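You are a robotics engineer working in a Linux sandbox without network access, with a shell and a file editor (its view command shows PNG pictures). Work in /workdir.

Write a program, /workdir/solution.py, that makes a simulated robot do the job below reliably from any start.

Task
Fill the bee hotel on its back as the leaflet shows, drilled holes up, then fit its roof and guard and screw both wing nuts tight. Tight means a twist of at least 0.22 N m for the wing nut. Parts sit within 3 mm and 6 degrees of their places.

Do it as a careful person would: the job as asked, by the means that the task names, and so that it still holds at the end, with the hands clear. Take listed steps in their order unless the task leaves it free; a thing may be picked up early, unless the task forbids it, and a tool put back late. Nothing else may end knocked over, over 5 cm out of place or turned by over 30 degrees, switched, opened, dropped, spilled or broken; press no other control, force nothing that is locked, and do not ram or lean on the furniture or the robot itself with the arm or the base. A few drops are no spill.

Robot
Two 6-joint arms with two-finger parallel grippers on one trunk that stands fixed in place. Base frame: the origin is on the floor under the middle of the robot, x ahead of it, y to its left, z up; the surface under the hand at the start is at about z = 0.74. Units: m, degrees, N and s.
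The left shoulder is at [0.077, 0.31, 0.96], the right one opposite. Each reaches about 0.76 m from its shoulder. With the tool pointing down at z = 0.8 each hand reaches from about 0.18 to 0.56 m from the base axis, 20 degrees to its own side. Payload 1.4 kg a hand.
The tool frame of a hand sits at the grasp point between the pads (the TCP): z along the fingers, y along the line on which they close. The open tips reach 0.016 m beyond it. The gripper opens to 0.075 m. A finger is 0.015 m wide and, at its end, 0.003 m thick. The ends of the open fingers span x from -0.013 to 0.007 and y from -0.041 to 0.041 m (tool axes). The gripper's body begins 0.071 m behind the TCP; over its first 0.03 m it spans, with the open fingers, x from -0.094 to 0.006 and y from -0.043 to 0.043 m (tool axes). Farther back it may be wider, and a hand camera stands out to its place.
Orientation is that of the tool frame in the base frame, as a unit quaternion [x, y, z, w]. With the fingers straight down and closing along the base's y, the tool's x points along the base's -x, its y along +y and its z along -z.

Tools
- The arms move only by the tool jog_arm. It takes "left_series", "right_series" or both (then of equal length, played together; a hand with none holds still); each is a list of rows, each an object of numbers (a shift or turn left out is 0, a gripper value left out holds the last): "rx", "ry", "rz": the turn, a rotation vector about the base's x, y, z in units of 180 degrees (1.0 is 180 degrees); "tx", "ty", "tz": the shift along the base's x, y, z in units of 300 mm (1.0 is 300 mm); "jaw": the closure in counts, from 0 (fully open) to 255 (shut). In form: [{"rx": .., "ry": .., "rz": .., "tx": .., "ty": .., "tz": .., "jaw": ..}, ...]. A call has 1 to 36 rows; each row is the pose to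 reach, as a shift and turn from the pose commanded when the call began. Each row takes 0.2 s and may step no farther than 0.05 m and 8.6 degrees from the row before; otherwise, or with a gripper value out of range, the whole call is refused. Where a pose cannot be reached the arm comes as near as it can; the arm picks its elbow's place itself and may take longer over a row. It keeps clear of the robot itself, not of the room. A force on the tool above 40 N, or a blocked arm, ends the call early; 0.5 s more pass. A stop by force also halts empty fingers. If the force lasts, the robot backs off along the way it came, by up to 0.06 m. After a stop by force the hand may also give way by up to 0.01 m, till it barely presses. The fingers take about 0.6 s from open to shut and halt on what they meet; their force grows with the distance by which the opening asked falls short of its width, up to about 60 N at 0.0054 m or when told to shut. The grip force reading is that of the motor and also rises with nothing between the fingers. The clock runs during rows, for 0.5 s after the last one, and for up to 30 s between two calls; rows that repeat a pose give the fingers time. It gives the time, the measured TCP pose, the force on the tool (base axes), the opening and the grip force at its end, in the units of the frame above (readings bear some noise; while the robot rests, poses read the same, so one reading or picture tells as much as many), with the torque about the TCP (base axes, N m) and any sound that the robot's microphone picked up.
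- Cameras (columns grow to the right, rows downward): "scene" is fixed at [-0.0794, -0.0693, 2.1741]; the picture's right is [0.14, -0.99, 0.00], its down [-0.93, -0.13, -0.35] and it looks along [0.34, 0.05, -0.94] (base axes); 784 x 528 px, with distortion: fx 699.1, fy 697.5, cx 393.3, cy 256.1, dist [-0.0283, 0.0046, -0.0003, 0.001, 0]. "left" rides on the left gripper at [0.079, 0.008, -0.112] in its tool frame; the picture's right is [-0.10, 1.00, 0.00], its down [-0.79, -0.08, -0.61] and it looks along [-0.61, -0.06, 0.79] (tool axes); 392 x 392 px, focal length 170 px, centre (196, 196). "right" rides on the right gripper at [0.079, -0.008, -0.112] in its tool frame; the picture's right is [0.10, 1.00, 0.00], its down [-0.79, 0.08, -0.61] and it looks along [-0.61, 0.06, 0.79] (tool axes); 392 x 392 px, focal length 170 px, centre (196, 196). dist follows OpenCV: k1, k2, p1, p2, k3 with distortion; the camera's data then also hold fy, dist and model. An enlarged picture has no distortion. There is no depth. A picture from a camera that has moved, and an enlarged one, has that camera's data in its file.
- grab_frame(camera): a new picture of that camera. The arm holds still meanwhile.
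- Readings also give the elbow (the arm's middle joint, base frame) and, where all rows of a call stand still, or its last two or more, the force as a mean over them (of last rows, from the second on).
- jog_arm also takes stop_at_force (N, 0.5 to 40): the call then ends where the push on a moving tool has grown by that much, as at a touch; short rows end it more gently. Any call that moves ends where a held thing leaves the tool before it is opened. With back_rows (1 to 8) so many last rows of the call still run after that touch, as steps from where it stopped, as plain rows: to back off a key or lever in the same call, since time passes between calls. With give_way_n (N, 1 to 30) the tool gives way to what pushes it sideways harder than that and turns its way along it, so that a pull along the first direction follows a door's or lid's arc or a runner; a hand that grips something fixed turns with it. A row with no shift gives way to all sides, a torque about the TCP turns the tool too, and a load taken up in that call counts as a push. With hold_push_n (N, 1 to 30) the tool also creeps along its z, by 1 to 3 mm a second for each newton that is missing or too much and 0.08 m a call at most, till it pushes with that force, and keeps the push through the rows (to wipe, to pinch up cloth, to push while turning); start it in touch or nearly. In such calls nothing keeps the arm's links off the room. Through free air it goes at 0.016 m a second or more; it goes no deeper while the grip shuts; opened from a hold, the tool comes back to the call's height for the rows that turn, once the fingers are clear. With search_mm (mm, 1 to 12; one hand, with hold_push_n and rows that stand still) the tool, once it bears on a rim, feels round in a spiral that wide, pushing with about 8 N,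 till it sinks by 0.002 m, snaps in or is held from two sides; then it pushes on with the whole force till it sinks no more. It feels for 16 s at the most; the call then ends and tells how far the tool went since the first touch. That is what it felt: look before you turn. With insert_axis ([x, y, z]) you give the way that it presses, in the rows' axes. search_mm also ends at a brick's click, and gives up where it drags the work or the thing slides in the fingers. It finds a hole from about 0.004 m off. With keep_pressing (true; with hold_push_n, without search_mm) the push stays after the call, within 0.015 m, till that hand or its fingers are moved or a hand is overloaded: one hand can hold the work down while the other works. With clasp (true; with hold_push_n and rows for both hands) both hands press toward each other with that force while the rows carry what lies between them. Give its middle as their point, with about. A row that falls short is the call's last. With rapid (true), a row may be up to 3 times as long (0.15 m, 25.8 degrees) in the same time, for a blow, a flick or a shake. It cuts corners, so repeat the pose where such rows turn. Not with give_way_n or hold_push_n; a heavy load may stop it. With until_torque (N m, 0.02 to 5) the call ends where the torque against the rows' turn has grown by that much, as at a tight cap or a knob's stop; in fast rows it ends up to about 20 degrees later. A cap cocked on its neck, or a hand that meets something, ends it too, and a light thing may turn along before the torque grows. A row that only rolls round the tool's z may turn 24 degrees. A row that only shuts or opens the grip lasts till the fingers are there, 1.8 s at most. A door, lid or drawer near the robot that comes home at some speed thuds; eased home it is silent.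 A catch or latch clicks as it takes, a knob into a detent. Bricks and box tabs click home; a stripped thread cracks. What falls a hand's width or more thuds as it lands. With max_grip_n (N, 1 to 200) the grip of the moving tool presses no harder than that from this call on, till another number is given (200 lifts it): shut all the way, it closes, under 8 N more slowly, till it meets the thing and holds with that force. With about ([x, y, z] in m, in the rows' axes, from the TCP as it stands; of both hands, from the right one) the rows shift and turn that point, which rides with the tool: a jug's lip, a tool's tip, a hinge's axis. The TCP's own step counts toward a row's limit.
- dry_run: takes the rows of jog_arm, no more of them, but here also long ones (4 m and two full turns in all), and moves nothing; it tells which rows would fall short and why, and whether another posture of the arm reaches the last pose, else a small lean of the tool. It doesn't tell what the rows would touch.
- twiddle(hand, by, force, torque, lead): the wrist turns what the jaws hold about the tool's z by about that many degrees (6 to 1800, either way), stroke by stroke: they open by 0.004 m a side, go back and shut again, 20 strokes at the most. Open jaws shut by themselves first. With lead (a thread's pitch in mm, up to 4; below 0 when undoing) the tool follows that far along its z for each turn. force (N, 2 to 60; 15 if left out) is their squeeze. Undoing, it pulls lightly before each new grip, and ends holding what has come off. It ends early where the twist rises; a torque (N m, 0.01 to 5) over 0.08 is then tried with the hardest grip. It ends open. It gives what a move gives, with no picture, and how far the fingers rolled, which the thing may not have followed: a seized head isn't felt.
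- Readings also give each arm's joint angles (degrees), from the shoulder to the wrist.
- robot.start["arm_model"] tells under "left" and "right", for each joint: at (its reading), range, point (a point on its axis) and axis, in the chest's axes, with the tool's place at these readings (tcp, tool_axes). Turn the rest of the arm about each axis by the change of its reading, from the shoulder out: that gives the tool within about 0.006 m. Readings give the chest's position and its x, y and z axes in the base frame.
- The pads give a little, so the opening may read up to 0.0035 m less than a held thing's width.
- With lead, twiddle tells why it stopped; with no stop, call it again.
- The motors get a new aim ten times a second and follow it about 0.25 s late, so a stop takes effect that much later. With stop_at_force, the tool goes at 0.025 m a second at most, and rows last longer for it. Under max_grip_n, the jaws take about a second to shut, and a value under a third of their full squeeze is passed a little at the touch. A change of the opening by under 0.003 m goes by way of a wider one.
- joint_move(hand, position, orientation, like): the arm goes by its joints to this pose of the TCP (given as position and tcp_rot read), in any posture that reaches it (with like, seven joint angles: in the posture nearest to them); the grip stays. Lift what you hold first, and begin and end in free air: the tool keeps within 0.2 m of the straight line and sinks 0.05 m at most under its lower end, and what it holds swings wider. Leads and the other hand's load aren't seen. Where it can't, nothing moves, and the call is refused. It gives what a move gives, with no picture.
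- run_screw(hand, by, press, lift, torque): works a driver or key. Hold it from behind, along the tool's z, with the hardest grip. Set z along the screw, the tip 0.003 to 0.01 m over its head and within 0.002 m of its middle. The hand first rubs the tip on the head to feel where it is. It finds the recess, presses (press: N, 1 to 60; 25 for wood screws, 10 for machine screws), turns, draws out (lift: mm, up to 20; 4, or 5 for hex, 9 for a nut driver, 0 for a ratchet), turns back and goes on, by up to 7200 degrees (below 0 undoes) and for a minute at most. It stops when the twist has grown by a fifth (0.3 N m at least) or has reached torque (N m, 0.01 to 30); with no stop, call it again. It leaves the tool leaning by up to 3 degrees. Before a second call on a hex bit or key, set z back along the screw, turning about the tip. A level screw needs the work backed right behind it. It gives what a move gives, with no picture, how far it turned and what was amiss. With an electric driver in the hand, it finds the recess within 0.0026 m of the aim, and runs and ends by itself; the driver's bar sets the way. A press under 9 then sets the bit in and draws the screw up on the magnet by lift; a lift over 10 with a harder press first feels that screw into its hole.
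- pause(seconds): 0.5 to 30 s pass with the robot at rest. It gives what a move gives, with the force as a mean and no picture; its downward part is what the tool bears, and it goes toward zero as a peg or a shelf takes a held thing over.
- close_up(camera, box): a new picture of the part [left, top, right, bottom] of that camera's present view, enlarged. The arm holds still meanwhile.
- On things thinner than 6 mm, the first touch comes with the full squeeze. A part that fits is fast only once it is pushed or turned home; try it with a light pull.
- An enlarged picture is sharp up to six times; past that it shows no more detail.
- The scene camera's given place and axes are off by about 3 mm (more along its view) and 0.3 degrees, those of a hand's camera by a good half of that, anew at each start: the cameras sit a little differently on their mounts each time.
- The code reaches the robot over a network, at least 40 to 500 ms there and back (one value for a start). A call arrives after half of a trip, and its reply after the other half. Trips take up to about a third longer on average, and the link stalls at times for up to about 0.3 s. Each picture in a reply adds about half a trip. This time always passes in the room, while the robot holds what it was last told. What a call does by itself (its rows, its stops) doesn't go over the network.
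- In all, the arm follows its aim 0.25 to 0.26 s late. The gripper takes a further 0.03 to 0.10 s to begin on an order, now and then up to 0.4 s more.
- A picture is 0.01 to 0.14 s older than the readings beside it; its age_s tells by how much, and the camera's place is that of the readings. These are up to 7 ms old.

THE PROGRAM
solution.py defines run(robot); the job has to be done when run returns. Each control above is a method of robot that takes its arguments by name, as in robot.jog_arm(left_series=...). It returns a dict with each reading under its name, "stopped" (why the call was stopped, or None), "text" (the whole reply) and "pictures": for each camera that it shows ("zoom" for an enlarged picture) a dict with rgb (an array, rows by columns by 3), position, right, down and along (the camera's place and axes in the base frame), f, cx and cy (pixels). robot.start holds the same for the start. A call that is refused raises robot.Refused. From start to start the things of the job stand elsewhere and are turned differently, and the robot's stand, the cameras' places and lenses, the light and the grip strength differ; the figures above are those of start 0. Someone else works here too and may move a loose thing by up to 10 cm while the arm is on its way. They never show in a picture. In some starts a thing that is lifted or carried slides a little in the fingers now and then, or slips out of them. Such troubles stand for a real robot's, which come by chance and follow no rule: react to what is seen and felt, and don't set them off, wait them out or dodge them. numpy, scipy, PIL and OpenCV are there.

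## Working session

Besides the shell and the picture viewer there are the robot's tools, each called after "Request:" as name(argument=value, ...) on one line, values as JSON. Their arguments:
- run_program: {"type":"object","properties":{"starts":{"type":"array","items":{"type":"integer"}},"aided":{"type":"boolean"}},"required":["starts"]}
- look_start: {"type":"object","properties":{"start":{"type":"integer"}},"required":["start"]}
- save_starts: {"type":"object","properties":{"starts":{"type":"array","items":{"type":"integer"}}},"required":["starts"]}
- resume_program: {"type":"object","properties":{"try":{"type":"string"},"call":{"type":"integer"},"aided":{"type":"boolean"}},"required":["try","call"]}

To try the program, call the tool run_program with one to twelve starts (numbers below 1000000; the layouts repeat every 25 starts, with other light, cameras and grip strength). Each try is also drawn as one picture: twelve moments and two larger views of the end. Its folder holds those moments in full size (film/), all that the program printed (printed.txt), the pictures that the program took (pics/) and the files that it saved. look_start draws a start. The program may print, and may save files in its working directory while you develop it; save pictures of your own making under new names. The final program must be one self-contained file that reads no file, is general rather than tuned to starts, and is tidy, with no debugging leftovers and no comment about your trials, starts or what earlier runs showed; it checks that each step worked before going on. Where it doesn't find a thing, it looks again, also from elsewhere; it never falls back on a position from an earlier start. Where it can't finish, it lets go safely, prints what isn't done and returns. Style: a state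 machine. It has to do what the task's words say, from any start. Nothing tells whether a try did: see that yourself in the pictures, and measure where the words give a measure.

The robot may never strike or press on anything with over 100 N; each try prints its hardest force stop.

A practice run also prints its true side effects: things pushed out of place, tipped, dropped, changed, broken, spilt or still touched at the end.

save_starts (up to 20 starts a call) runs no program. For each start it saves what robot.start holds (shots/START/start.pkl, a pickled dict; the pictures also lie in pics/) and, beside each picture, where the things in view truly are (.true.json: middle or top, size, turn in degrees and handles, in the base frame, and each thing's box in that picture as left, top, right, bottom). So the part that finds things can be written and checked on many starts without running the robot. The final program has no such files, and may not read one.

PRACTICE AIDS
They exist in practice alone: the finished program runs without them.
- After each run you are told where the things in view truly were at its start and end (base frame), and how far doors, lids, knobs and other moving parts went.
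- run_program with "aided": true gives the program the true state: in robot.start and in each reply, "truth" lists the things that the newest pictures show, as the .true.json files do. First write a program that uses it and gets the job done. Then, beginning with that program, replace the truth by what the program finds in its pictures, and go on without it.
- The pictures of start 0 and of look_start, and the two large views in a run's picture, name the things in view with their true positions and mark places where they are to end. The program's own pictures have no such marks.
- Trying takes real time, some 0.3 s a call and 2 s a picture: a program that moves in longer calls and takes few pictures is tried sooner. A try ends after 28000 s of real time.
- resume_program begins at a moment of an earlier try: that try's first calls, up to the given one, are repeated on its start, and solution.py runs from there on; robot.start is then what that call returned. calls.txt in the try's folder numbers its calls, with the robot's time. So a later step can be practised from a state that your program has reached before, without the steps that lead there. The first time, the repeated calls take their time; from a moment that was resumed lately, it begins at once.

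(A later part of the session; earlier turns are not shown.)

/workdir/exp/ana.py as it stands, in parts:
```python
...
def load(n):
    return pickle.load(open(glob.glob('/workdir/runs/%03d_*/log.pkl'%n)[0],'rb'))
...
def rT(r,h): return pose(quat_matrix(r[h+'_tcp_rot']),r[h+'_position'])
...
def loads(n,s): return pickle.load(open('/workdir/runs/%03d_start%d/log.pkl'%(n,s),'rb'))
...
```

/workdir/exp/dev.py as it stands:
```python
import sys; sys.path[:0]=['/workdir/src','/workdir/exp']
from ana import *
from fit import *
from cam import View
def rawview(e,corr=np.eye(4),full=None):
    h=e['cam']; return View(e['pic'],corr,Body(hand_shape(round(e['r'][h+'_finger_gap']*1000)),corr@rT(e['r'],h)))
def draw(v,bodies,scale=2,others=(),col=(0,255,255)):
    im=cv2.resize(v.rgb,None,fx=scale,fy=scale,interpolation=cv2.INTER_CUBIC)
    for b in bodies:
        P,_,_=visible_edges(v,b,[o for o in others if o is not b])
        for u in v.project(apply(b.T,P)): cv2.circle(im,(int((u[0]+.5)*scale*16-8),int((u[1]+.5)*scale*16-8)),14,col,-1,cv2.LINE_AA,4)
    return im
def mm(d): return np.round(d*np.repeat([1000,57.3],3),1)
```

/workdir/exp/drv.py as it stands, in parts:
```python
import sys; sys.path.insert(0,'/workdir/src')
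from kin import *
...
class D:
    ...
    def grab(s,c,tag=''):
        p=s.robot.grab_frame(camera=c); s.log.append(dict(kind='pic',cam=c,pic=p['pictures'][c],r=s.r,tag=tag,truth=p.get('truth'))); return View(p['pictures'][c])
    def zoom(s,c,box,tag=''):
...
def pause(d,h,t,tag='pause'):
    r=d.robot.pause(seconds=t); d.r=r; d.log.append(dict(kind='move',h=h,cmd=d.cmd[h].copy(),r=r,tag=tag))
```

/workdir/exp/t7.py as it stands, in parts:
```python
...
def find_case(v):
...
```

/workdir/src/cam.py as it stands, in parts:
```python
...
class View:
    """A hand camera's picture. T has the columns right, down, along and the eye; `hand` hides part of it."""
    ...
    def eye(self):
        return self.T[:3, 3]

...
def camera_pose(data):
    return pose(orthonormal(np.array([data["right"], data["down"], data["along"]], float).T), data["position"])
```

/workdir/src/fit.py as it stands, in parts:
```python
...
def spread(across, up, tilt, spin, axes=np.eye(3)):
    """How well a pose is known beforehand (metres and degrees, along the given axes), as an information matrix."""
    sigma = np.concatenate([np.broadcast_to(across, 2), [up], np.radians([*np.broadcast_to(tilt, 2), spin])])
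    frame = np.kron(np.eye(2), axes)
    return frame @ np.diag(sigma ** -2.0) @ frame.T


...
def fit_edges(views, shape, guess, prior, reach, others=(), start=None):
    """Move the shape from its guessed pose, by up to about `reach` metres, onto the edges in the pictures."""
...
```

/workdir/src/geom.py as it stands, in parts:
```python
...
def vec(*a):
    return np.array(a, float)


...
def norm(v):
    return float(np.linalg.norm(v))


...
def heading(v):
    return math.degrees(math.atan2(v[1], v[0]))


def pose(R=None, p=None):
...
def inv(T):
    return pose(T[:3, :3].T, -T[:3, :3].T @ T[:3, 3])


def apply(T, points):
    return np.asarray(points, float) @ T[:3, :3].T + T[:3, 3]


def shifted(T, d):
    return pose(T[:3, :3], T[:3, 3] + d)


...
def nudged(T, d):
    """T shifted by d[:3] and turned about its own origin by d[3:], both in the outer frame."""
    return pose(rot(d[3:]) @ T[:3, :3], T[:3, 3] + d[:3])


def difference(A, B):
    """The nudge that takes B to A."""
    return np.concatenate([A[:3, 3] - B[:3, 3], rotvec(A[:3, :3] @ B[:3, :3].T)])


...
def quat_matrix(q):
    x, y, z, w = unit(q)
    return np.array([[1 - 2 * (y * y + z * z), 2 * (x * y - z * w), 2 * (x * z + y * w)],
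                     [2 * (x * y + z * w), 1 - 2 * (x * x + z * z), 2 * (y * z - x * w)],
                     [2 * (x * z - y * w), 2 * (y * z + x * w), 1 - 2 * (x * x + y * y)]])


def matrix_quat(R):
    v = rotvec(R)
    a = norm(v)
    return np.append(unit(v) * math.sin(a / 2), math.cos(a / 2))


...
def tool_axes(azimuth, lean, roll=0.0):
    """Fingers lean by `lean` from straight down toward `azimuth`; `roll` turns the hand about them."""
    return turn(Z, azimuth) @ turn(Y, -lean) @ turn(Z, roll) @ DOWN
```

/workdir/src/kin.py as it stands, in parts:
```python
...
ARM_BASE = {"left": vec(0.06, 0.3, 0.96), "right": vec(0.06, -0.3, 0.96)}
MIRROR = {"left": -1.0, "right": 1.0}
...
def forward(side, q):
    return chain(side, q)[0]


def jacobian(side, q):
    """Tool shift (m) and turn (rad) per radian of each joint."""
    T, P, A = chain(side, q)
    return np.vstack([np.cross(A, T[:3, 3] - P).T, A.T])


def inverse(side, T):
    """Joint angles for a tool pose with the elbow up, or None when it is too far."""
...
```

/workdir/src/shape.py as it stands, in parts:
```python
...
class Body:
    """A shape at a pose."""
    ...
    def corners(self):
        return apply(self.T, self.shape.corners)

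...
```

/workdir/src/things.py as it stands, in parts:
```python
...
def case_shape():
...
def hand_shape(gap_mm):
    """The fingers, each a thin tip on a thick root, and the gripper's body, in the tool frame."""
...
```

```bash
cd /workdir/exp && cat > t8.py <<'E'
from dev import *
L=loads(12,0)
e=[e for e in L if e['kind']=='pic'][1]
print({k:v for k,v in e['pic'].items() if k!='rgb'})
print({k:v for k,v in e['r'].items() if k.startswith('left')})
print(e['r']['text'][:900])
for h in ('left','right'):
    Ms=[difference(inv(rT(e['r'],h))@camera_pose(e['pic']),inv(rT(L[0]['r'],h))@camera_pose(L[0]['r']['pictures'][h])) for e in L if e['kind']=='pic' and e['cam']==h]
    print(np.array([m*np.repeat([1000,57.3],3) for m in Ms]).round(2))
L=load(11)
for e in L:
    if e['kind']=='move':
        h=e['h']; qc=inverse(h,e['cmd']); q=inverse(h,rT(e['r'],h)); J=jacobian(h,q)
        print(h[0],(q-qc).round(2),J[2].round(3),e['r'][h+'_finger_gap'],e['r'][h+'_ft_force'])
E
OMP_NUM_THREADS=1 python3 t8.py
```

```text
{'position': array([0.324 , 0.1214, 1.0799]), 'right': array([0.6498, 0.7601, 0.0049]), 'down': array([ 0.5533, -0.4773,  0.6826]), 'along': array([ 0.5212, -0.4409, -0.7308]), 'f': 169.7, 'cx': 196.0, 'cy': 196.0, 'age_s': 0.041}
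{'left_position': [0.393, 0.0633, 0.974], 'left_tcp_rot': [0.301, 0.953, -0.016, 0.043], 'left_ft_force': [-1.6, 0.8, -0.8], 'left_mean force': [-2.37, 1.72, -1.09], 'left_wrist_torque': [0.03, -0.02, -0.01], 'left_finger_gap': 0.075, 'left_grasp_force': 0.0, 'left_joint angles': [35.3, 38.1, 0.0, 54.3, 82.3, 89.7, 0.3], 'left_elbow': [0.21, 0.1941, 1.1685], "left joints allow a turn about the tool's z of": [120.0, -120.0]}
clock: 10.1
left_position: [0.393, 0.0633, 0.974]
left_tcp_rot: [0.301, 0.953, -0.016, 0.043]
left_ft_force: [-1.6, 0.8, -0.8]
left_mean force: [-2.37, 1.72, -1.09]
left_wrist_torque: [0.03, -0.02, -0.01]
left_finger_gap: 0.075
left_grasp_force: 0.0
left_joint angles: [35.3, 38.1, 0.0, 54.3, 82.3, 89.7, 0.3]
left_elbow: [0.21, 0.1941, 1.1685]
right_position: [0.2111, -0.56, 1.0061]
right_tcp_rot: [0.501, 0.866, -0.004, 0.001]
right_ft_force: [-0.2, 1.5, -0.9]
right_mean force: [-0.36, 0.99, -0.43]
right_wrist_torque: [-0.04, -0.01, 0.03]
right_finger_gap: 0.075
right_grasp_force: 0.1
right_joint angles: [-59.7, 16.2, 0.0, 80.0, 83.5, 90.3, 0.4]
right_elbow: [0.1068, -0.3796, 1.2161]
left joints allow a turn about the tool's z of: [120.0, -120.0]
chest position: [0.0001, -0.0001, 0.96]
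chest axes: [[1.0, 0.0, 0.0], [0.0, 1.0, 0.0], [0.0, 0.0, 1.0]]
[[ 0.11 -0.21 -0.11 -0.05  0.07 -0.06]
 [-0.01 -0.92 -0.09 -0.07  0.02 -0.08]
 [-0.29 -0.3  -0.31 -0.15 -0.08  0.08]
 [-0.95  0.12 -0.14 -0.01 -0.01  0.01]
 [-0.26  0.09 -0.22 -0.12 -0.01 -0.04]
 [-0.42  0.38  0.1   0.01 -0.02  0.07]
 [ 0.05 -0.89 -0.01 -0.03  0.   -0.08]]
[[ 0.19 -0.03 -0.36  0.03 -0.07 -0.13]
 [-0.39 -0.55 -0.4   0.08  0.08 -0.13]
 [-0.24 -0.16  0.54 -0.02 -0.07 -0.03]
 [-0.12  0.29  0.07  0.   -0.05 -0.04]
 [-0.24  0.23 -0.04  0.01 -0.   -0.11]
 [ 0.04  0.47 -0.39 -0.07  0.09 -0.03]
 [ 0.2  -0.82 -0.33  0.12  0.06 -0.13]]
r [ 0.22 -0.05 -0.31  0.25  0.37  0.55] [-0.    -0.293 -0.228  0.022  0.001 -0.   ] 0.075 [0.3, 2.9, -2.3]
l [ -4.1   -4.75  -8.24  29.79   1.9  -15.53] [-0.    -0.474 -0.342 -0.235  0.008  0.038] 0.075 [0.4, 0.9, -0.2]
l [-19.37 -11.71  -4.91  32.98 -13.36 160.63] [-0.    -0.475 -0.342 -0.236  0.008  0.033] 0.075 [-0.9, 0.5, 1.6]
l [-13.11   3.87 -12.16  24.1   -7.76  64.61] [-0.    -0.474 -0.345 -0.237  0.008  0.031] 0.075 [0.5, 0.8, -1.0]
l [-0.74  0.31 -0.8   0.33 -0.63 -1.03] [ 0.    -0.295 -0.228  0.022 -0.001  0.   ] 0.075 [0.5, 2.5, 0.6]
r [-0.22  0.38 -0.63  0.32 -0.53 -0.33] [ 0.    -0.403 -0.27  -0.019 -0.001  0.   ] 0.075 [-0.5, -1.0, -0.4]
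r [-0.2  -0.73  1.13 -0.6   0.14  0.34] [ 0.    -0.432 -0.208  0.044  0.03   0.003] 0.0487 [0.1, -1.0, 0.5]
r [-0.25 -0.06 -0.51  0.72 -0.51  0.15] [ 0.    -0.434 -0.204  0.047  0.032  0.003] 0.0487 [-0.1, 0.6, -1.1]
r [-0.18 -0.07 -0.33  0.28 -0.08  0.24] [ 0.    -0.435 -0.205  0.046  0.033  0.002] 0.0157 [-0.3, 0.0, 0.7]
r [-0.14  1.24  2.27 -1.12 -0.98  0.07] [ 0.    -0.426 -0.195  0.056  0.03   0.004] 0.0157 [-2.1, -1.8, -5.6]
r [-0.22 -2.16 14.04 -8.29 -1.43 -0.12] [ 0.    -0.424 -0.191  0.061  0.029  0.005] 0.0157 [1.7, -0.1, -5.9]
r [-0.34  2.17  4.38 -1.61 -1.59  0.09] [ 0.    -0.35  -0.218  0.023  0.039  0.004] 0.0157 [1.3, 0.7, -5.5]
r [-0.18 -1.62  0.69  2.89 -0.52  0.63] [ 0.    -0.356 -0.212  0.011  0.042  0.002] 0.0157 [-5.2, -2.5, 13.6]
r [-0.19  0.21  1.45 -1.81 -0.55  0.63] [ 0.    -0.366 -0.216  0.002  0.042 -0.   ] 0.0489 [-0.1, -0.5, 0.8]
r [-0.39  0.3   3.53 -3.71 -0.56  0.17] [ 0.    -0.365 -0.239  0.002  0.042  0.   ] 0.0489 [-1.9, -0.1, -2.0]
```

```bash
cd /workdir && df -h . | tail -1; du -sh runs; ls runs/012_start0 runs/012_start0/pics | head -24; head -12 runs/012_start0/calls.txt | cut -c1-200; cat runs/012_start0/pics/003*.json | head -c 600; grep -h -o "^.*reach.*$" runs/011_start0/printed.txt | head -5
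```

```text
/dev/vda        252G  2.2G   79G   3% /
784M	runs
runs/012_start0:
calls.txt
film
film.png
log.pkl
pics
printed.txt
solution.py

runs/012_start0/pics:
000_left.json
000_left.png
000_right.json
000_right.png
000_scene.json
000_scene.png
004_left.json
004_left.png
005_zoom.json
005_zoom.png
006_zoom.json
006_zoom.png
007_zoom.json
007_zoom.png
1 3.3 s jog_arm
2 6.7 s jog_arm
3 6.8 s grab_frame
4 7.0 s close_up
5 7.1 s close_up
6 7.5 s close_up
7 10.1 s jog_arm
8 10.2 s grab_frame
9 10.4 s close_up
10 10.6 s close_up
11 10.7 s close_up
12 13.0 s jog_arm
left hand out of reach, approached as far as the arm can row 18 (row 18: joint 4 at its end (1 is at the shoulder); short by 0.023 m and 7.0 degrees)
left hand out of reach, approached as far as the arm can row 2 (row 2: joint 4 at its end (1 is at the shoulder); short by 0.005 m and 5.0 degrees)
left hand out of reach, approached as far as the arm can row 1 (row 1: joint 4 at its end (1 is at the shoulder); short by 0.005 m and 4.0 degrees)cat: 'runs/012_start0/pics/003*.json': No such file or directory
```

```bash
cd /workdir && cat > src/arm.py <<'E'
from kin import *
from plan import *

FRICTION_BAND = vec(0.25, 0.5, 0.5, 0.4, 0.35, 0.35)
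ROW_SHIFT, ROW_TURN, ROW_TIME, MOST_ROWS = 0.047, math.radians(8.2), 0.2, 36
FULL_GAP = 0.075


class Setback(Exception):
    """A step did not work."""


class Arm:
    """One arm: its readings, its calibration, its moves and its camera."""

    def __init__(self, robot, side):
        self.robot, self.side = robot, side
        self.offsets, self.mount = np.zeros(6), np.zeros(6)
        self.read(robot.start)
        self.aim = self.q.copy()
        self.camera = inv(forward(side, self.q)) @ camera_pose(robot.start["pictures"][side])

    def read(self, reply):
        side = self.side
        q = np.array(reply[side + "_joint angles"], float)[[0, 1, 3, 4, 5, 6]]
        scale = np.repeat([1 / 0.00006, 1 / 0.0007], 3)
        miss = difference(pose(quat_matrix(reply[side + "_tcp_rot"]), reply[side + "_position"]), forward(side, q))
        J = jacobian(side, q) * scale[:, None]
        self.q = q + np.degrees(np.linalg.solve(J.T @ J + np.eye(6) / 0.0007 ** 2, J.T @ (miss * scale)))
        self.gap = reply[side + "_finger_gap"]
        self.reply = reply

    @property
    def T(self):
        """Where the tool truly is."""
        return forward(self.side, self.q + self.offsets)

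    def joints(self, T):
        """The joint readings at which the tool is truly at T."""
        q = inverse(self.side, T)
        return None if q is None else q - self.offsets

    def correction(self, q, offsets, mount):
        """The change that takes the camera's pose as read to its true pose."""
        return forward(self.side, q + offsets) @ nudged(self.camera, mount) @ inv(forward(self.side, q) @ self.camera)

    def look(self, point=None, size=None):
        """A new picture: the whole view, or an enlarged one that spans `size` metres around the point."""
        if point is None:
            data = self.robot.grab_frame(camera=self.side)["pictures"][self.side]
        else:
            lens = self.robot.start["pictures"][self.side]
            local = apply(inv(self.T @ nudged(self.camera, self.mount)), point)
            half = float(np.clip(lens["f"] * size / 2 / max(local[2], 0.02), 33, 195))
            u, v = np.clip(lens["f"] * local[:2] / max(local[2], 0.02) + (lens["cx"], lens["cy"]), half, 392 - half)
            data = self.crop([u - half, v - half, u + half, v + half])
        return self.view(data)

    def crop(self, box):
        return self.robot.close_up(camera=self.side, box=[float(b) for b in box])["pictures"]["zoom"]

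    def view(self, data):
        q = inverse(self.side, camera_pose(data) @ inv(self.camera))
        self.q = self.q if q is None else q
        view = View(data, self.correction(self.q, self.offsets, self.mount), Body(hand_shape(round(self.gap * 1000)), self.T))
        view.q = self.q
        return view

    def play(self, path, gap=None, **options):
        """Command these joint angles row by row; False if the robot ended the move early."""
        for first in range(0, len(path), MOST_ROWS):
            part, start = path[first:first + MOST_ROWS], forward(self.side, self.aim)
            steps = [difference(forward(self.side, q), start) / np.repeat([0.3, math.pi], 3) for q in part]
            rows = [dict(zip(("tx", "ty", "tz", "rx", "ry", "rz"), map(float, step))) for step in steps]
            if gap is not None:
                rows = [dict(row, jaw=int(np.clip(round(255 * (1 - gap / FULL_GAP)), 0, 255))) for row in rows]
            self.read(self.robot.jog_arm(**{self.side + "_series": rows}, **options))
            if self.reply["stopped"] or any("out of reach" in key for key in self.reply):
                self.aim = self.q.copy()
                return False
            self.aim = np.array(part[-1])
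        return True

    def jump(self, q):
        """Go by the joints; afterwards the commanded pose is known exactly."""
        T = forward(self.side, q)
        self.read(self.robot.joint_move(hand=self.side, position=T[:3, 3].tolist(),
                                        orientation=matrix_quat(T[:3, :3]).tolist()))
        self.aim = np.array(q)

    def timed(self, corners, speed=1.0):
        """Rows through the given joint angles that start and end gently."""
        fine = [np.array(corners[0], float)]
        for a, b in zip(corners, corners[1:]):
            fine += list(np.linspace(a, b, int(np.abs(b - a).max() / 3) + 2)[1:])
        poses = [forward(self.side, q) for q in fine]
        steps = [difference(b, a) for a, b in zip(poses, poses[1:])]
        cost = np.cumsum([0] + [max(norm(d[:3]) / ROW_SHIFT, norm(d[3:]) / ROW_TURN, 1e-6) for d in steps]) / speed
        count = 1
        while True:
            pace = np.minimum(np.minimum(np.arange(count) + 1, count - np.arange(count)) / 3, 1)
            if pace.sum() >= cost[-1]:
                break
            count += 1
        marks = np.cumsum(pace) / pace.sum() * cost[-1]
        return list(np.stack([np.interp(marks, cost, joint) for joint in np.transpose(fine)], 1))

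    def travel(self, corners, speed=1.0, rest=3, **options):
        """Swing through these joint angles and come to rest at the last."""
        before = corners[-2] if len(corners) > 1 else self.q
        last = corners[-1] + FRICTION_BAND * np.sign(corners[-1] - before)
        path = self.timed([self.aim] + list(corners[:-1]) + [last], speed)
        return self.play(path + [last] * rest, **options)
E
cat > exp/rec.py <<'E'
import sys; sys.path[:0]=['/workdir/src','/workdir/exp']
import pickle, time, glob
class Rec:
    def __init__(s,robot):
        s.robot=robot; s.start=robot.start; s.Refused=robot.Refused; s.f=open('calls.pkl','wb'); s.n=0; s.note('start',robot.start)
    def note(s,tag,data=None):
        pickle.dump(('note',tag,data),s.f); s.f.flush()
    def __getattr__(s,name):
        fn=getattr(s.robot,name)
        def call(**kw):
            r=fn(**kw); s.n+=1; pickle.dump((name,kw,r),s.f); s.f.flush(); return r
        return call
def calls(n,s=None):
    f=open(glob.glob('/workdir/runs/%03d_start%s/calls.pkl'%(n,'*' if s is None else s))[0],'rb'); out=[]
    while True:
        try: out.append(pickle.load(f))
        except (EOFError,pickle.UnpicklingError): return out
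E
cat > solution.py <<'E'
import sys; sys.path[:0]=['/workdir/src','/workdir/exp']
from rec import *
from arm import *
from t7 import find_case
def cam_at(h,r,az,lean,z,roll=0):
    R=tool_axes(az*-MIRROR[h],lean,roll); a=math.radians(az*-MIRROR[h]); c=ARM_BASE[h]+r*vec(math.cos(a),math.sin(a),0); c[2]=z
    return pose(R,c-R@vec(.079,0,-.113))
def run(robot):
    robot=Rec(robot); A={h:Arm(robot,h) for h in ARM_BASE}; rng=np.random.default_rng(0)
    for h,a in A.items(): a.jump(a.joints(cam_at(h,.22,60,0,1.12)))
    h='left'; a=A[h]
    a.travel([a.joints(cam_at(h,.32,-35,5,1.08))],rest=6)
    f=find_case(a.look())[0][0]; robot.note('case',f.T); c=f.T[:3,3]
    p=c+vec(-.03,.03,.15); az=heading(p-ARM_BASE[h]); r=norm((p-ARM_BASE[h])[:2])
    T0=pose(tool_axes(az,max(0,(r-.42)/.004),30),p); q0=a.joints(T0); a.travel([q0],rest=6)
    for k in range(36):
        amp=(.15,.4,1.)[k%3]; tgt=q0+rng.normal(0,1,6)*amp if k%3==2 else a.q+rng.normal(0,1,6)*amp
        a.look(c+.05*Z,.2); robot.note('target',(tgt,a.q.copy(),a.aim.copy()))
        cmd=tgt+FRICTION_BAND*np.sign(tgt-a.q); a.play([(a.aim+cmd)/2,cmd,cmd,cmd]); robot.note('after',(a.q.copy(),a.aim.copy()))
    a.look(c+.05*Z,.2); robot.note('target',(tgt,a.q.copy(),a.aim.copy()))
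    # keep-out probing
    out=[]
    for y in (.3,.1,0,.5):
        for z in (.78,.85,.95):
            for lean,roll in ((0,0),(0,90),(30,0)):
                Ts=[]
                for x in (.36,):
                    Ts=[pose(tool_axes(heading(vec(.3,y-.3,0)),lean,roll),vec(x,y,z)) for x in np.arange(.40,.1,-.01)]
                st=forward(h,a.aim); rows=[dict(zip(("tx","ty","tz","rx","ry","rz"),map(float,difference(T,st)/np.repeat([.3,math.pi],3)))) for T in Ts]
                try: r=robot.dry_run(left_series=rows); robot.note('dry',(Ts,r['text']))
                except robot.Refused as e: robot.note('dry',(Ts,str(e)))
E
```

```text
(no output)
```

Request:
run_program(starts=[0,7])

```text
start 0: the program ran to its end; ended at 73 s after 114 calls; force stops 0; side effects: none; picture: runs/013_start0/film.png
truly, at the start (base frame, m): hotel case middle [0.501, -0.04, 0.787], turned 89.0 degrees; long divider middle [0.603, 0.289, 0.777], turned -90.0 degrees; short divider middle [0.548, 0.289, 0.777], turned -90.0 degrees; bamboo cane middle [0.505, 0.112, 0.777], turned 65.0 degrees; bamboo cane middle [0.37, 0.192, 0.777], turned 174.0 degrees; bamboo cane middle [0.409, 0.056, 0.748], turned -180.0 degrees; bamboo cane middle [0.383, 0.272, 0.777], turned 92.0 degrees; bamboo cane middle [0.311, 0.429, 0.769], turned 45.0 degrees; bamboo cane middle [0.412, 0.136, 0.777], turned 176.0 degrees; nesting tube middle [0.507, 0.26, 0.777], turned -23.0 degrees; nesting tube middle [0.336, 0.338, 0.777], turned 165.0 degrees; nesting tube middle [0.352, 0.491, 0.769], turned -104.0 degrees; nesting tube middle [0.342, -0.076, 0.769], turned 135.0 degrees; drilled block middle [0.471, 0.166, 0.777], turned 64.0 degrees; drilled block middle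 [0.482, 0.467, 0.769], turned 15.0 degrees; birch log middle [0.724, 0.253, 0.769], turned 136.0 degrees
truly, at the end (base frame, m): hotel case middle [0.501, -0.04, 0.787], turned 89.0 degrees; long divider middle [0.603, 0.289, 0.777], turned -90.0 degrees; short divider middle [0.548, 0.289, 0.777], turned -90.0 degrees; bamboo cane middle [0.505, 0.112, 0.777], turned 65.0 degrees; bamboo cane middle [0.37, 0.192, 0.777], turned 174.0 degrees; bamboo cane middle [0.409, 0.056, 0.748], turned -180.0 degrees; bamboo cane middle [0.311, 0.429, 0.769], turned 45.0 degrees; bamboo cane middle [0.412, 0.136, 0.777], turned 176.0 degrees; nesting tube middle [0.507, 0.26, 0.777], turned -23.0 degrees; nesting tube middle [0.336, 0.338, 0.777], turned 165.0 degrees; nesting tube middle [0.352, 0.491, 0.769], turned -104.0 degrees; nesting tube middle [0.342, -0.076, 0.769], turned 135.0 degrees; drilled block middle [0.471, 0.166, 0.777], turned 64.0 degrees; drilled block middle [0.482, 0.467, 0.769], turned 15.0 degrees; birch log middle [0.724, 0.253, 0.769], turned 136.0 degrees; gable roof middle [0.563, -0.285, 0.791], turned -85.0 degrees

start 7: the program ran to its end; ended at 87 s after 114 calls; force stops 0; side effects: none; picture: runs/013_start7/film.png
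truly, at the start (base frame, m): hotel case middle [0.367, -0.019, 0.787], turned -91.0 degrees; long divider middle [0.555, 0.29, 0.777], turned -90.0 degrees; short divider middle [0.5, 0.29, 0.777], turned -90.0 degrees; bamboo cane middle [0.352, 0.181, 0.777], turned 74.0 degrees; bamboo cane middle [0.451, 0.29, 0.777], turned 155.0 degrees; bamboo cane middle [0.468, 0.429, 0.748], turned -179.0 degrees; bamboo cane middle [0.582, 0.203, 0.777], turned 94.0 degrees; bamboo cane middle [0.372, 0.439, 0.769], turned -159.0 degrees; bamboo cane middle [0.553, -0.107, 0.769], turned -127.0 degrees; nesting tube middle [0.371, 0.482, 0.769], turned -19.0 degrees; nesting tube middle [0.25, 0.018, 0.769], turned 111.0 degrees; nesting tube middle [0.566, 0.041, 0.751], turned -5.0 degrees; nesting tube middle [0.679, 0.282, 0.769], turned -114.0 degrees; drilled block middle [0.649, 0.389, 0.769], turned -161.0 degrees; drilled block middle [0.463, 0.122, 0.777], turned 85.0 degrees; birch log middle [0.411, 0.372, 0.777], turned -158.0 degrees
truly, at the end (base frame, m): hotel case middle [0.367, -0.019, 0.787], turned -91.0 degrees; long divider middle [0.555, 0.29, 0.777], turned -90.0 degrees; short divider middle [0.5, 0.29, 0.777], turned -90.0 degrees; bamboo cane middle [0.352, 0.181, 0.777], turned 74.0 degrees; bamboo cane middle [0.451, 0.29, 0.777], turned 155.0 degrees; bamboo cane middle [0.468, 0.429, 0.748], turned -179.0 degrees; bamboo cane middle [0.582, 0.203, 0.777], turned 94.0 degrees; bamboo cane middle [0.372, 0.439, 0.769], turned -159.0 degrees; bamboo cane middle [0.553, -0.107, 0.769], turned -127.0 degrees; nesting tube middle [0.371, 0.482, 0.769], turned -19.0 degrees; nesting tube middle [0.25, 0.018, 0.769], turned 111.0 degrees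; nesting tube middle [0.566, 0.041, 0.751], turned -5.0 degrees; nesting tube middle [0.679, 0.282, 0.769], turned -114.0 degrees; drilled block middle [0.649, 0.389, 0.769], turned -161.0 degrees; drilled block middle [0.463, 0.122, 0.777], turned 85.0 degrees; birch log middle [0.411, 0.372, 0.777], turned -158.0 degrees
```

```bash
cd /workdir/exp && cat > t8.py <<'E'
from dev import *
from rec import calls
from arm import *
np.set_printoptions(precision=2,suppress=True)
for s in (0,7):
    C=calls(13,s); tg=[c[2] for c in C if c[1]=='target']; af=[c[2] for c in C if c[1]=='after']
    want=np.array([t[0]-t[1] for t in tg[:-1]]); got=np.array([b[1]-a[1] for a,b in zip(tg,tg[1:])]); lag=np.array([b[2]-b[1] for b in tg[1:]])
    creep=np.array([b[1]-a[0] for a,b in zip(af,tg[1:])])
    print(s,'creep rms',creep.std(0))
    for j in range(6):
        p=(want[:,j]>.15); m=want[:,j]<-.15; sm=~p&~m
        print(j,'lag+ %.2f±%.2f lag- %.2f±%.2f small: err %.2f'%(lag[p,j].mean(),lag[p,j].std(),lag[m,j].mean(),lag[m,j].std(),(got-want)[sm,j].std()), 'gain',np.polyfit(want[p,j],lag[p,j],1))
    if s==0:
        print(np.hstack([want[:14,1:4],got[:14,1:4],lag[:14,1:4]]))
        for c in [c for c in C if c[1]=='dry'][:3]: print(c[2][1][:700])
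E
OMP_NUM_THREADS=1 python3 t8.py
```

```text
0 creep rms [0.03 0.03 0.05 0.04 0.03 0.03]
0 lag+ 0.07±0.10 lag- -0.16±0.11 small: err 0.17 gain [-0.08  0.15]
1 lag+ 0.23±0.19 lag- -0.60±0.17 small: err 0.31 gain [-0.05  0.27]
2 lag+ 0.46±0.34 lag- 0.06±0.41 small: err 0.39 gain [0.21 0.33]
3 lag+ -0.07±0.26 lag- -0.45±0.20 small: err 0.43 gain [ 0.04 -0.16]
4 lag+ 0.19±0.15 lag- -0.33±0.13 small: err 0.13 gain [0.09 0.12]
5 lag+ 0.20±0.15 lag- -0.24±0.09 small: err 0.25 gain [0.25 0.07]
[[-0.13  0.46 -0.24 -0.12  0.8  -0.23 -0.51  0.15 -0.4 ]
 [ 0.26  0.06 -0.77  0.41  0.42 -0.84  0.34  0.14 -0.34]
 [-0.71 -3.55  0.9  -0.95 -3.42  0.96 -0.27 -0.62  0.34]
 [ 0.03  0.36 -0.07  0.68 -0.24  0.41 -0.14  1.09 -0.87]
 [-0.16  0.14 -0.71 -0.02 -0.2  -0.59 -0.63  0.84 -0.52]
 [-0.41  1.4   1.4  -0.41  1.33  1.95 -0.5   0.57 -0.16]
 [-0.17  0.56 -0.1  -0.33  0.97 -0.46 -0.34  0.09 -0.04]
 [ 0.2   0.5  -0.42  0.21  0.9  -0.58  0.49  0.1  -0.24]
 [ 1.65 -1.29 -1.26  1.7  -1.71 -1.27  0.45 -0.08 -0.39]
 [-0.03  0.31 -0.14 -0.29  1.18 -0.54 -0.25 -0.37  0.01]
 [-0.64  1.07 -0.41 -0.53  1.02 -0.42 -0.61  0.55 -0.39]
 [ 0.77 -1.5  -0.02  1.2  -2.61  0.35  0.06  0.61 -0.77]
 [-0.17  0.59 -0.44 -0.07  0.65 -0.54 -0.59  0.43 -0.3 ]
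 [ 0.67  0.47 -0.55  0.93  0.5  -0.59  0.25  0.47 -0.36]]
left hand would fall short: row 22, 23, 24, 25, 26, 27, 28, 29, 30, 31 (row 22: the arm would meet the robot's body; short by 0.012 m and 0.0 degrees; no clear posture reaches the last pose from here)
left hand would fall short: row 19, 20, 21, 22, 23, 24, 25, 26, 27, 28, 29, 30, 31 (row 19: the arm would meet the robot's body; short by 0.007 m and 0.0 degrees; no clear posture reaches the last pose from here)
left hand would fall short: row 10, 11, 12, 13, 14, 15, 16, 17, 18, 19, 20, 21, 22, 23, 24, 25, 26, 27, 28, 29, 30, 31 (row 10: the arm would meet the robot's body; short by 0.005 m and 0.0 degrees; no clear posture reaches the last pose from here)
7 creep rms [0.03 0.04 0.06 0.05 0.03 0.03]
0 lag+ 0.15±0.09 lag- -0.11±0.08 small: err 0.10 gain [-0.07  0.21]
1 lag+ 0.43±0.22 lag- -0.32±0.21 small: err 0.32 gain [0.11 0.34]
2 lag+ -0.13±0.33 lag- -0.33±0.43 small: err 0.30 gain [-0.04 -0.09]
3 lag+ 0.46±0.27 lag- -0.05±0.29 small: err 0.29 gain [0.13 0.27]
4 lag+ 0.26±0.13 lag- -0.25±0.10 small: err 0.14 gain [0.06 0.22]
5 lag+ 0.21±0.10 lag- -0.22±0.16 small: err 0.21 gain [-0.11  0.26]
```

```bash
cd /workdir/exp && cat > t8.py <<'E'
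from dev import *
from rec import calls
from arm import *
np.set_printoptions(precision=2,suppress=True)
S=case_shape()
for s in (0,7):
    C=calls(13,s); tg=[c[2] for c in C if c[1]=='target']; G=[c[2] for c in C if c[1]=='case'][0]
    pics=[c[2]['pictures']['zoom'] for c in C if c[0]=='close_up']
    F=lambda q:forward('left',q)
    err=np.array([mm(difference(F(b[1]),F(a[0]))) for a,b in zip(tg,tg[1:])]); print(s,'q',tg[0][1],'cart err mean',err.mean(0),'sd',err.std(0))
    rel=[]
    for t,p in zip(tg,pics):
        v=View(p,np.eye(4),Body(hand_shape(75),F(t[1]))); f=fit_edges([v],S,G,spread(.02,.012,3,5),.008); f=fit_edges([v],S,G,spread(.02,.012,3,5),.003,start=f.T); G=f.T
        rel.append(inv(f.T)@F(t[1]))
    E=np.array([difference(G@r,F(t[1])) for r,t in zip(rel,tg)]); E-=E.mean(0)
    dq=np.array([np.degrees(np.linalg.solve(jacobian('left',t[1]),e)) for e,t in zip(E,tg)])
    print('true-read sd',mm(E.std(0)),'quality',f.quality)
    sg=np.sign(np.array([b[1]-a[1] for a,b in zip(tg,tg[1:])])); X_=np.hstack([sg,np.ones((len(sg),1))])
    co=np.linalg.lstsq(X_,E[1:],rcond=None)[0]; print(np.array([mm(c) for c in co[:6]])); print('resid',mm((E[1:]-X_@co).std(0)))
    print(np.hstack([err[:12],np.array([mm(e) for e in E[1:13]])]))
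import re
for c in [c for c in C if c[1]=='dry']:
    Ts,tx=c[2]; m=re.findall(r'\(row (\d+): ([^;]*)',tx); T=Ts[int(m[0][0])-1] if m else Ts[-1]
    print(T[:3,3],T[:3,2],'cam',apply(T,(.087,0,-.124)),m[:1])
E
OMP_NUM_THREADS=1 python3 t8.py
```

```text
0 q [34.05 44.04 67.26 45.53 88.71 27.53] cart err mean [-0.27 -0.02 -0.71  0.09  0.14  0.02] sd [1.54 1.42 2.23 0.23 0.31 0.23]
true-read sd [1.  0.9 0.5 0.1 0.4 0.1] quality 0.8023443803923584
[[ 0.7  0.9 -0.  -0.   0.   0.1]
 [-0.  -0.1  0.2 -0.  -0.   0. ]
 [ 0.  -0.   0.1 -0.  -0.  -0. ]
 [ 0.1  0.   0.  -0.  -0.  -0. ]
 [-0.1 -0.2  0.  -0.   0.  -0. ]
 [-0.   0.1 -0.   0.  -0.  -0. ]]
resid [0.2 0.3 0.2 0.  0.  0. ]
[[-0.6  1.8 -2.   0.3  0.2  0.3 -0.9 -0.7  0.   0.  -0.  -0.1]
 [-1.8  0.7 -3.2  0.3  0.4 -0.4  0.6  1.6  0.6  0.  -0.1  0.2]
 [ 0.8  2.3  1.2  0.2 -0.2 -0.2 -0.5 -0.5 -0.3  0.   0.  -0.1]
 [-1.  -1.5 -2.9  0.2  0.5 -0.1  0.6  1.4 -0.5  0.  -0.1  0.1]
 [-0.5 -2.4  0.7 -0.2  0.1  0.   0.8  1.5 -0.4 -0.  -0.1  0.1]
 [-2.7 -0.5 -0.3  0.4  0.3  0.1  0.5  1.1 -0.1 -0.1  0.   0.1]
 [ 0.4  0.7 -0.4 -0.2  0.   0.4 -0.6 -0.4 -0.1  0.  -0.1 -0.1]
 [-2.  -0.9 -2.1  0.   0.3  0.1  0.6  1.2  0.3 -0.1  0.   0.1]
 [-0.1 -3.1  1.8 -0.2 -0.3 -0.5  0.5  0.5  0.2  0.1 -0.1  0.2]
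 [-2.1  0.6 -2.1  0.2  0.1 -0.1 -1.1 -1.   0.1  0.1 -0.1 -0.1]
 [ 0.4  0.4 -0.7  0.1 -0.  -0.1 -1.2 -1.   0.2 -0.1 -0.  -0.1]
 [ 3.2 -1.   1.8 -0.2 -0.3  0.2 -1.  -1.4  0.  -0.  -0.1 -0.1]]
7 q [43.75 41.   69.46 69.87 89.78 26.98] cart err mean [-0.1  -0.15 -0.42 -0.04 -0.01  0.06] sd [1.98 1.81 1.83 0.4  0.45 0.21]
true-read sd [0.8 0.7 0.4 0.1 0.1 0.1] quality 0.8258814353027575
[[ 0.7  0.5  0.   0.   0.   0.1]
 [ 0.1 -0.   0.2  0.   0.   0. ]
 [ 0.1  0.  -0.1 -0.  -0.   0. ]
 [-0.1 -0.2  0.  -0.  -0.   0. ]
 [-0.1 -0.1  0.  -0.   0.  -0. ]
 [-0.1 -0.1  0.  -0.   0.  -0. ]]
resid [0.5 0.3 0.4 0.1 0.1 0. ]
[[-4.   2.2 -4.1  0.7  0.9  0.3  0.7  0.2  0.4  0.1  0.1  0.2]
 [ 0.7 -3.   0.7 -0.4 -0.2  0.2  0.6  0.6 -0.2 -0.  -0.1  0.1]
 [ 4.6 -0.   1.2 -0.5 -0.8 -0.1 -1.9 -0.5  0.3  0.1  0.1 -0.1]
 [-0.4 -1.  -0.1 -0.   0.2  0.1 -0.8  0.4  0.7  0.1 -0.  -0. ]
 [ 2.9 -3.2  0.1 -0.3 -0.2  0.2  1.2  1.1  1.2  0.5  0.6  0.1]
 [-3.4  2.6 -0.5  0.5  0.4  0.1 -0.   0.2  0.1 -0.1  0.1  0.1]
 [-0.2  0.5  0.1 -0.   0.1  0.4 -0.6 -0.6  0.2 -0.1 -0.1 -0.1]
 [-0.4  0.7 -2.   0.2  0.1  0.2 -0.1  0.4  0.4 -0.1  0.   0.2]
 [ 1.  -2.8  0.  -0.4 -0.1 -0.2  1.3  0.7 -0.4 -0.  -0.1  0.1]
 [-2.6  3.3 -3.3  0.8  0.7 -0.1  0.6 -0.6 -0.5 -0.1 -0.1 -0.1]
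 [ 0.8  0.8 -2.   0.1  0.   0.  -0.5 -1.1 -0.6 -0.1  0.  -0.2]
 [ 2.6 -2.8  2.3 -0.6 -0.8  0.1  0.8  0.2 -0.5  0.   0.  -0. ]]
[0.19 0.3  0.78] [ 0.  0. -1.] cam [0.1 0.3 0.9] [('22', "the arm would meet the robot's body")]
[0.22 0.3  0.78] [ 0.  0. -1.] cam [0.22 0.21 0.9 ] [('19', "the arm would meet the robot's body")]
[0.31 0.3  0.78] [ 0.5   0.   -0.87] cam [0.17 0.3  0.84] [('10', "the arm would meet the robot's body")]
[0.22 0.3  0.85] [ 0.  0. -1.] cam [0.13 0.3  0.97] [('19', "the arm would meet the robot's body")]
[0.2  0.3  0.85] [ 0.  0. -1.] cam [0.2  0.21 0.97] [('21', "the arm would meet the robot's body")]
[0.25 0.3  0.85] [ 0.5   0.   -0.87] cam [0.11 0.3  0.91] [('16', "the arm would meet the robot's body")]
[0.15 0.3  0.95] [ 0.  0. -1.] cam [0.06 0.3  1.07] [('26', "the arm would meet the robot's body")]
[0.17 0.3  0.95] [ 0.  0. -1.] cam [0.17 0.21 1.07] [('24', "the arm would meet the robot's body")]
[0.25 0.3  0.95] [ 0.5   0.   -0.87] cam [0.11 0.3  1.01] [('16', "the arm would meet the robot's body")]
[0.2  0.1  0.78] [ 0.  0. -1.] cam [0.13 0.15 0.9 ] [('21', "the arm would meet the robot's body")]
[0.21 0.1  0.78] [ 0.  0. -1.] cam [0.16 0.03 0.9 ] [('20', "the arm would meet the robot's body")]
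[0.28 0.1  0.78] [ 0.42 -0.28 -0.87] cam [0.17 0.18 0.84] [('13', "the arm would meet the robot's body")]
[0.19 0.1  0.85] [ 0.  0. -1.] cam [0.12 0.15 0.97] [('22', "the arm would meet the robot's body")]
[0.2  0.1  0.85] [ 0.  0. -1.] cam [0.15 0.03 0.97] [('21', "the arm would meet the robot's body")]
[0.19 0.1  0.85] [ 0.42 -0.28 -0.87] cam [0.08 0.18 0.91] [('22', "the arm would meet the robot's body")]
[0.1  0.1  0.95] [ 0.  0. -1.] cam [0.03 0.15 1.07] []
[0.12 0.1  0.95] [ 0.  0. -1.] cam [0.07 0.03 1.07] [('29', 'joint 6 at its end (1 is at the shoulder)')]
[0.1  0.1  0.95] [ 0.42 -0.28 -0.87] cam [-0.01  0.18  1.01] []
[0.21 0.   0.78] [ 0.  0. -1.] cam [0.15 0.06 0.9 ] [('20', "the arm would meet the robot's body")]
[0.2  0.   0.78] [ 0.  0. -1.] cam [ 0.14 -0.06  0.9 ] [('21', "the arm would meet the robot's body")]
[0.26 0.   0.78] [ 0.35 -0.35 -0.87] cam [0.16 0.1  0.84] [('15', "the arm would meet the robot's body")]
[0.19 0.   0.85] [ 0.  0. -1.] cam [0.13 0.06 0.97] [('22', "the arm would meet the robot's body")]
[0.19 0.   0.85] [ 0.  0. -1.] cam [ 0.13 -0.06  0.97] [('22', "the arm would meet the robot's body")]
[0.2  0.   0.85] [ 0.35 -0.35 -0.87] cam [0.1  0.1  0.91] [('21', "the arm would meet the robot's body")]
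[0.4  0.   0.95] [ 0.  0. -1.] cam [0.34 0.06 1.07] [('1', 'joint 4 at its end (1 is at the shoulder)')]
[0.1  0.   0.95] [ 0.  0. -1.] cam [ 0.04 -0.06  1.07] [('31', 'joint 6 at its end (1 is at the shoulder)')]
[0.1  0.   0.95] [ 0.35 -0.35 -0.87] cam [0.   0.1  1.01] []
[0.1  0.5  0.78] [ 0.  0. -1.] cam [0.03 0.45 0.9 ] []
[0.1  0.5  0.78] [ 0.  0. -1.] cam [0.15 0.43 0.9 ] []
[0.29 0.5  0.78] [ 0.42  0.28 -0.87] cam [0.18 0.42 0.84] [('12', "the arm would meet the robot's body")]
[0.1  0.5  0.85] [ 0.  0. -1.] cam [0.03 0.45 0.97] []
[0.1  0.5  0.85] [ 0.  0. -1.] cam [0.15 0.43 0.97] []
[0.1  0.5  0.85] [ 0.42  0.28 -0.87] cam [-0.01  0.42  0.91] []
[0.1  0.5  0.95] [ 0.  0. -1.] cam [0.03 0.45 1.07] []
[0.1  0.5  0.95] [ 0.  0. -1.] cam [0.15 0.43 1.07] []
[0.1  0.5  0.95] [ 0.42  0.28 -0.87] cam [-0.01  0.42  1.01] []
```

```bash
cd /workdir/exp && cat > t8.py <<'E'
from dev import *
from rec import calls
from arm import *
np.set_printoptions(precision=2,suppress=True)
for s in (7,):
    C=calls(13,s); tg=[c[2] for c in C if c[1]=='target']; J=[c for c in C if c[0]=='jog_arm'][2:]
    for k,(a,b) in enumerate(list(zip(tg,tg[1:]))[:22]):
        print('push',(b[2]-a[1])[:5],'moved',(b[1]-a[1])[:5],'lag',(b[2]-b[1])[:5],'%.1f'%(J[k][2]['clock']-J[k-1][2]['clock']))
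E
OMP_NUM_THREADS=1 python3 t8.py
```

```text
push [ 0.28  0.54  0.53  0.46 -0.36] moved [ 0.11  0.3   0.73  0.28 -0.13] lag [ 0.17  0.24 -0.2   0.18 -0.22] -64.6
push [ 0.79  0.89 -0.87 -0.86 -0.55] moved [ 0.69  0.52 -0.81 -0.6  -0.33] lag [ 0.1   0.38 -0.06 -0.25 -0.22] 1.8
push [-3.45 -1.75 -2.01 -0.57  0.49] moved [-3.53 -1.37 -1.71 -0.75  0.27] lag [ 0.07 -0.38 -0.3   0.18  0.22] 1.8
push [ 0.33  0.71 -0.55  0.61 -0.42] moved [ 0.14  0.48 -0.45  0.49 -0.24] lag [ 0.19  0.23 -0.1   0.11 -0.18] 1.9
push [ 0.63  0.6  -0.93 -0.65 -0.55] moved [ 0.38  0.83 -1.71 -0.06 -0.29] lag [ 0.24 -0.22  0.78 -0.59 -0.25] 1.8
push [ 1.36 -1.68  3.94  1.82  1.52] moved [ 1.19 -1.55  4.27  1.62  1.27] lag [ 0.17 -0.14 -0.33  0.2   0.25] 1.8
push [-0.32  0.62 -0.59  0.75 -0.54] moved [-0.18  0.05  0.02  0.38 -0.32] lag [-0.14  0.57 -0.61  0.37 -0.22] 1.9
push [ 0.77  0.85  0.52 -0.43  0.9 ] moved [ 0.5   0.39  0.42 -0.29  0.62] lag [ 0.27  0.46  0.09 -0.14  0.28] 1.8
push [ 2.67  1.94 -1.25 -2.44 -0.97] moved [ 2.53  1.74 -1.32 -2.14 -0.81] lag [ 0.14  0.2   0.07 -0.29 -0.16] 1.9
push [-0.4   0.57  0.56  0.52 -0.55] moved [-0.17  0.34  0.53  0.46 -0.13] lag [-0.23  0.23  0.03  0.06 -0.43] 1.8
push [-0.41 -0.94  1.12 -0.58  0.51] moved [-0.3  -0.28  0.83 -0.46  0.2 ] lag [-0.12 -0.66  0.29 -0.12  0.3 ] 1.9
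push [ 0.39 -0.85 -1.03 -1.29  0.52] moved [ 0.21 -0.54 -0.88 -1.33  0.34] lag [ 0.18 -0.31 -0.14  0.04  0.18] 1.8
push [ 0.52 -0.54  0.6  -0.45 -0.48] moved [ 0.38 -0.23  0.53 -0.35 -0.52] lag [ 0.14 -0.31  0.07 -0.09  0.04] 1.9
push [ 0.29  1.28  0.58 -0.64 -0.5 ] moved [ 0.13  0.66  0.63 -0.49 -0.24] lag [ 0.15  0.63 -0.05 -0.15 -0.26] 1.8
push [-3.7  -1.42 -1.35  5.18 -0.58] moved [-3.54 -1.34 -0.71  4.58 -0.38] lag [-0.15 -0.08 -0.63  0.59 -0.2 ] 1.8
push [ 0.27  0.82 -0.74  0.44  0.39] moved [ 0.18  0.32 -0.33  0.22  0.09] lag [ 0.09  0.5  -0.41  0.22  0.31] 1.9
push [ 0.32 -0.72 -1.14 -0.84  0.58] moved [ 0.08 -0.31 -1.13 -0.69  0.35] lag [ 0.25 -0.41 -0.01 -0.15  0.23] 1.8
push [ 1.2  -1.8   2.12 -2.31 -0.59] moved [ 1.05 -1.42  2.18 -2.2  -0.23] lag [ 0.15 -0.38 -0.07 -0.1  -0.36] 1.8
push [-0.56  0.58 -0.67  0.48  0.38] moved [-0.43  0.02  0.15  0.01  0.06] lag [-0.13  0.57 -0.82  0.47  0.31] 2.0
push [ 0.59 -0.75  0.92  0.83  0.71] moved [ 0.34 -0.56  1.2   0.47  0.52] lag [ 0.25 -0.19 -0.28  0.36  0.19] 1.8
push [ 1.19  3.08 -3.22 -0.73 -0.37] moved [ 1.05  2.23 -2.19 -0.84 -0.11] lag [ 0.14  0.85 -1.03  0.11 -0.26] 1.8
push [-0.46  0.61 -0.69 -0.5  -0.52] moved [-0.33  0.34 -0.33 -0.63 -0.31] lag [-0.13  0.27 -0.36  0.13 -0.21] 1.9
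```

```bash
cd /workdir && cat > solution.py <<'E'
import sys; sys.path[:0]=['/workdir/src','/workdir/exp']
from rec import *
from arm import *
def run(robot):
    robot=Rec(robot); h='left'; a=Arm(robot,h)
    T0=pose(tool_axes(0,0,30),vec(.48,.3,.89)); q0=a.joints(T0); a.jump(q0); a.travel([q0],rest=3)
    def go(tag,d,n=1,rest=1):
        q=a.joints(shifted(T0,np.array(d)/1000)); a.play(list(np.linspace(a.aim,q,n+1)[1:])+[q]*rest); robot.note('pt',(tag,np.array(d),a.q.copy(),a.aim.copy()))
    for k in range(4): go('rep',(6,0,0)); go('rep',(0,0,0))
    for k in range(3): go('slow',(6,0,0),8); go('slow',(0,0,0),8)
    for k in range(1,15): go('stair',(k*.5,0,0),1,0)
    for k in range(13,-1,-1): go('stair',(k*.5,0,0),1,0)
    for k in range(1,13): go('stairz',(0,0,-k*.7),1,0)
    for k in range(1,11): go('stairy',(0,k*.5,-8.4),1,0)
    for k in range(3): a.read(robot.pause(seconds=2)); robot.note('pt',('pause',np.zeros(3),a.q.copy(),a.aim.copy()))
    robot.note('T0',T0)
E
cat > exp/t8.py <<'E'
from dev import *
from rec import calls
from arm import *
np.set_printoptions(precision=2,suppress=True)
C=calls(14); T0=C[-1][2]
for c in C:
    if c[1]=='pt':
        tag,d,q,aim=c[2]; print(tag,d,mm(difference(forward('left',q),T0)),(aim-q)[:5])
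E
```

```text
(no output)
```

Request:
run_program(starts=[7])

```text
start 7: the program ran to its end; ended at 82 s after 69 calls; force stops 0; side effects: none; picture: runs/014_start7/film.png
truly, at the start (base frame, m): hotel case middle [0.367, -0.019, 0.787], turned -91.0 degrees; long divider middle [0.555, 0.29, 0.777], turned -90.0 degrees; short divider middle [0.5, 0.29, 0.777], turned -90.0 degrees; bamboo cane middle [0.352, 0.181, 0.777], turned 74.0 degrees; bamboo cane middle [0.451, 0.29, 0.777], turned 155.0 degrees; bamboo cane middle [0.468, 0.429, 0.748], turned -179.0 degrees; bamboo cane middle [0.582, 0.203, 0.777], turned 94.0 degrees; bamboo cane middle [0.372, 0.439, 0.769], turned -159.0 degrees; bamboo cane middle [0.553, -0.107, 0.769], turned -127.0 degrees; nesting tube middle [0.371, 0.482, 0.769], turned -19.0 degrees; nesting tube middle [0.25, 0.018, 0.769], turned 111.0 degrees; nesting tube middle [0.566, 0.041, 0.751], turned -5.0 degrees; nesting tube middle [0.679, 0.282, 0.769], turned -114.0 degrees; drilled block middle [0.649, 0.389, 0.769], turned -161.0 degrees; drilled block middle [0.463, 0.122, 0.777], turned 85.0 degrees; birch log middle [0.411, 0.372, 0.777], turned -158.0 degrees
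truly, at the end (base frame, m): hotel case middle [0.367, -0.019, 0.787], turned -91.0 degrees; long divider middle [0.555, 0.29, 0.777], turned -90.0 degrees; short divider middle [0.5, 0.29, 0.777], turned -90.0 degrees; bamboo cane middle [0.352, 0.181, 0.777], turned 74.0 degrees; bamboo cane middle [0.451, 0.29, 0.777], turned 155.0 degrees; bamboo cane middle [0.468, 0.429, 0.748], turned -179.0 degrees; bamboo cane middle [0.582, 0.203, 0.777], turned 94.0 degrees; bamboo cane middle [0.372, 0.439, 0.769], turned -159.0 degrees; bamboo cane middle [0.553, -0.107, 0.769], turned -127.0 degrees; nesting tube middle [0.371, 0.482, 0.769], turned -19.0 degrees; nesting tube middle [0.25, 0.018, 0.769], turned 111.0 degrees; nesting tube middle [0.566, 0.041, 0.751], turned -5.0 degrees; nesting tube middle [0.679, 0.282, 0.769], turned -114.0 degrees; drilled block middle [0.649, 0.389, 0.769], turned -161.0 degrees; drilled block middle [0.463, 0.122, 0.777], turned 85.0 degrees; birch log middle [0.411, 0.372, 0.777], turned -158.0 degrees
```

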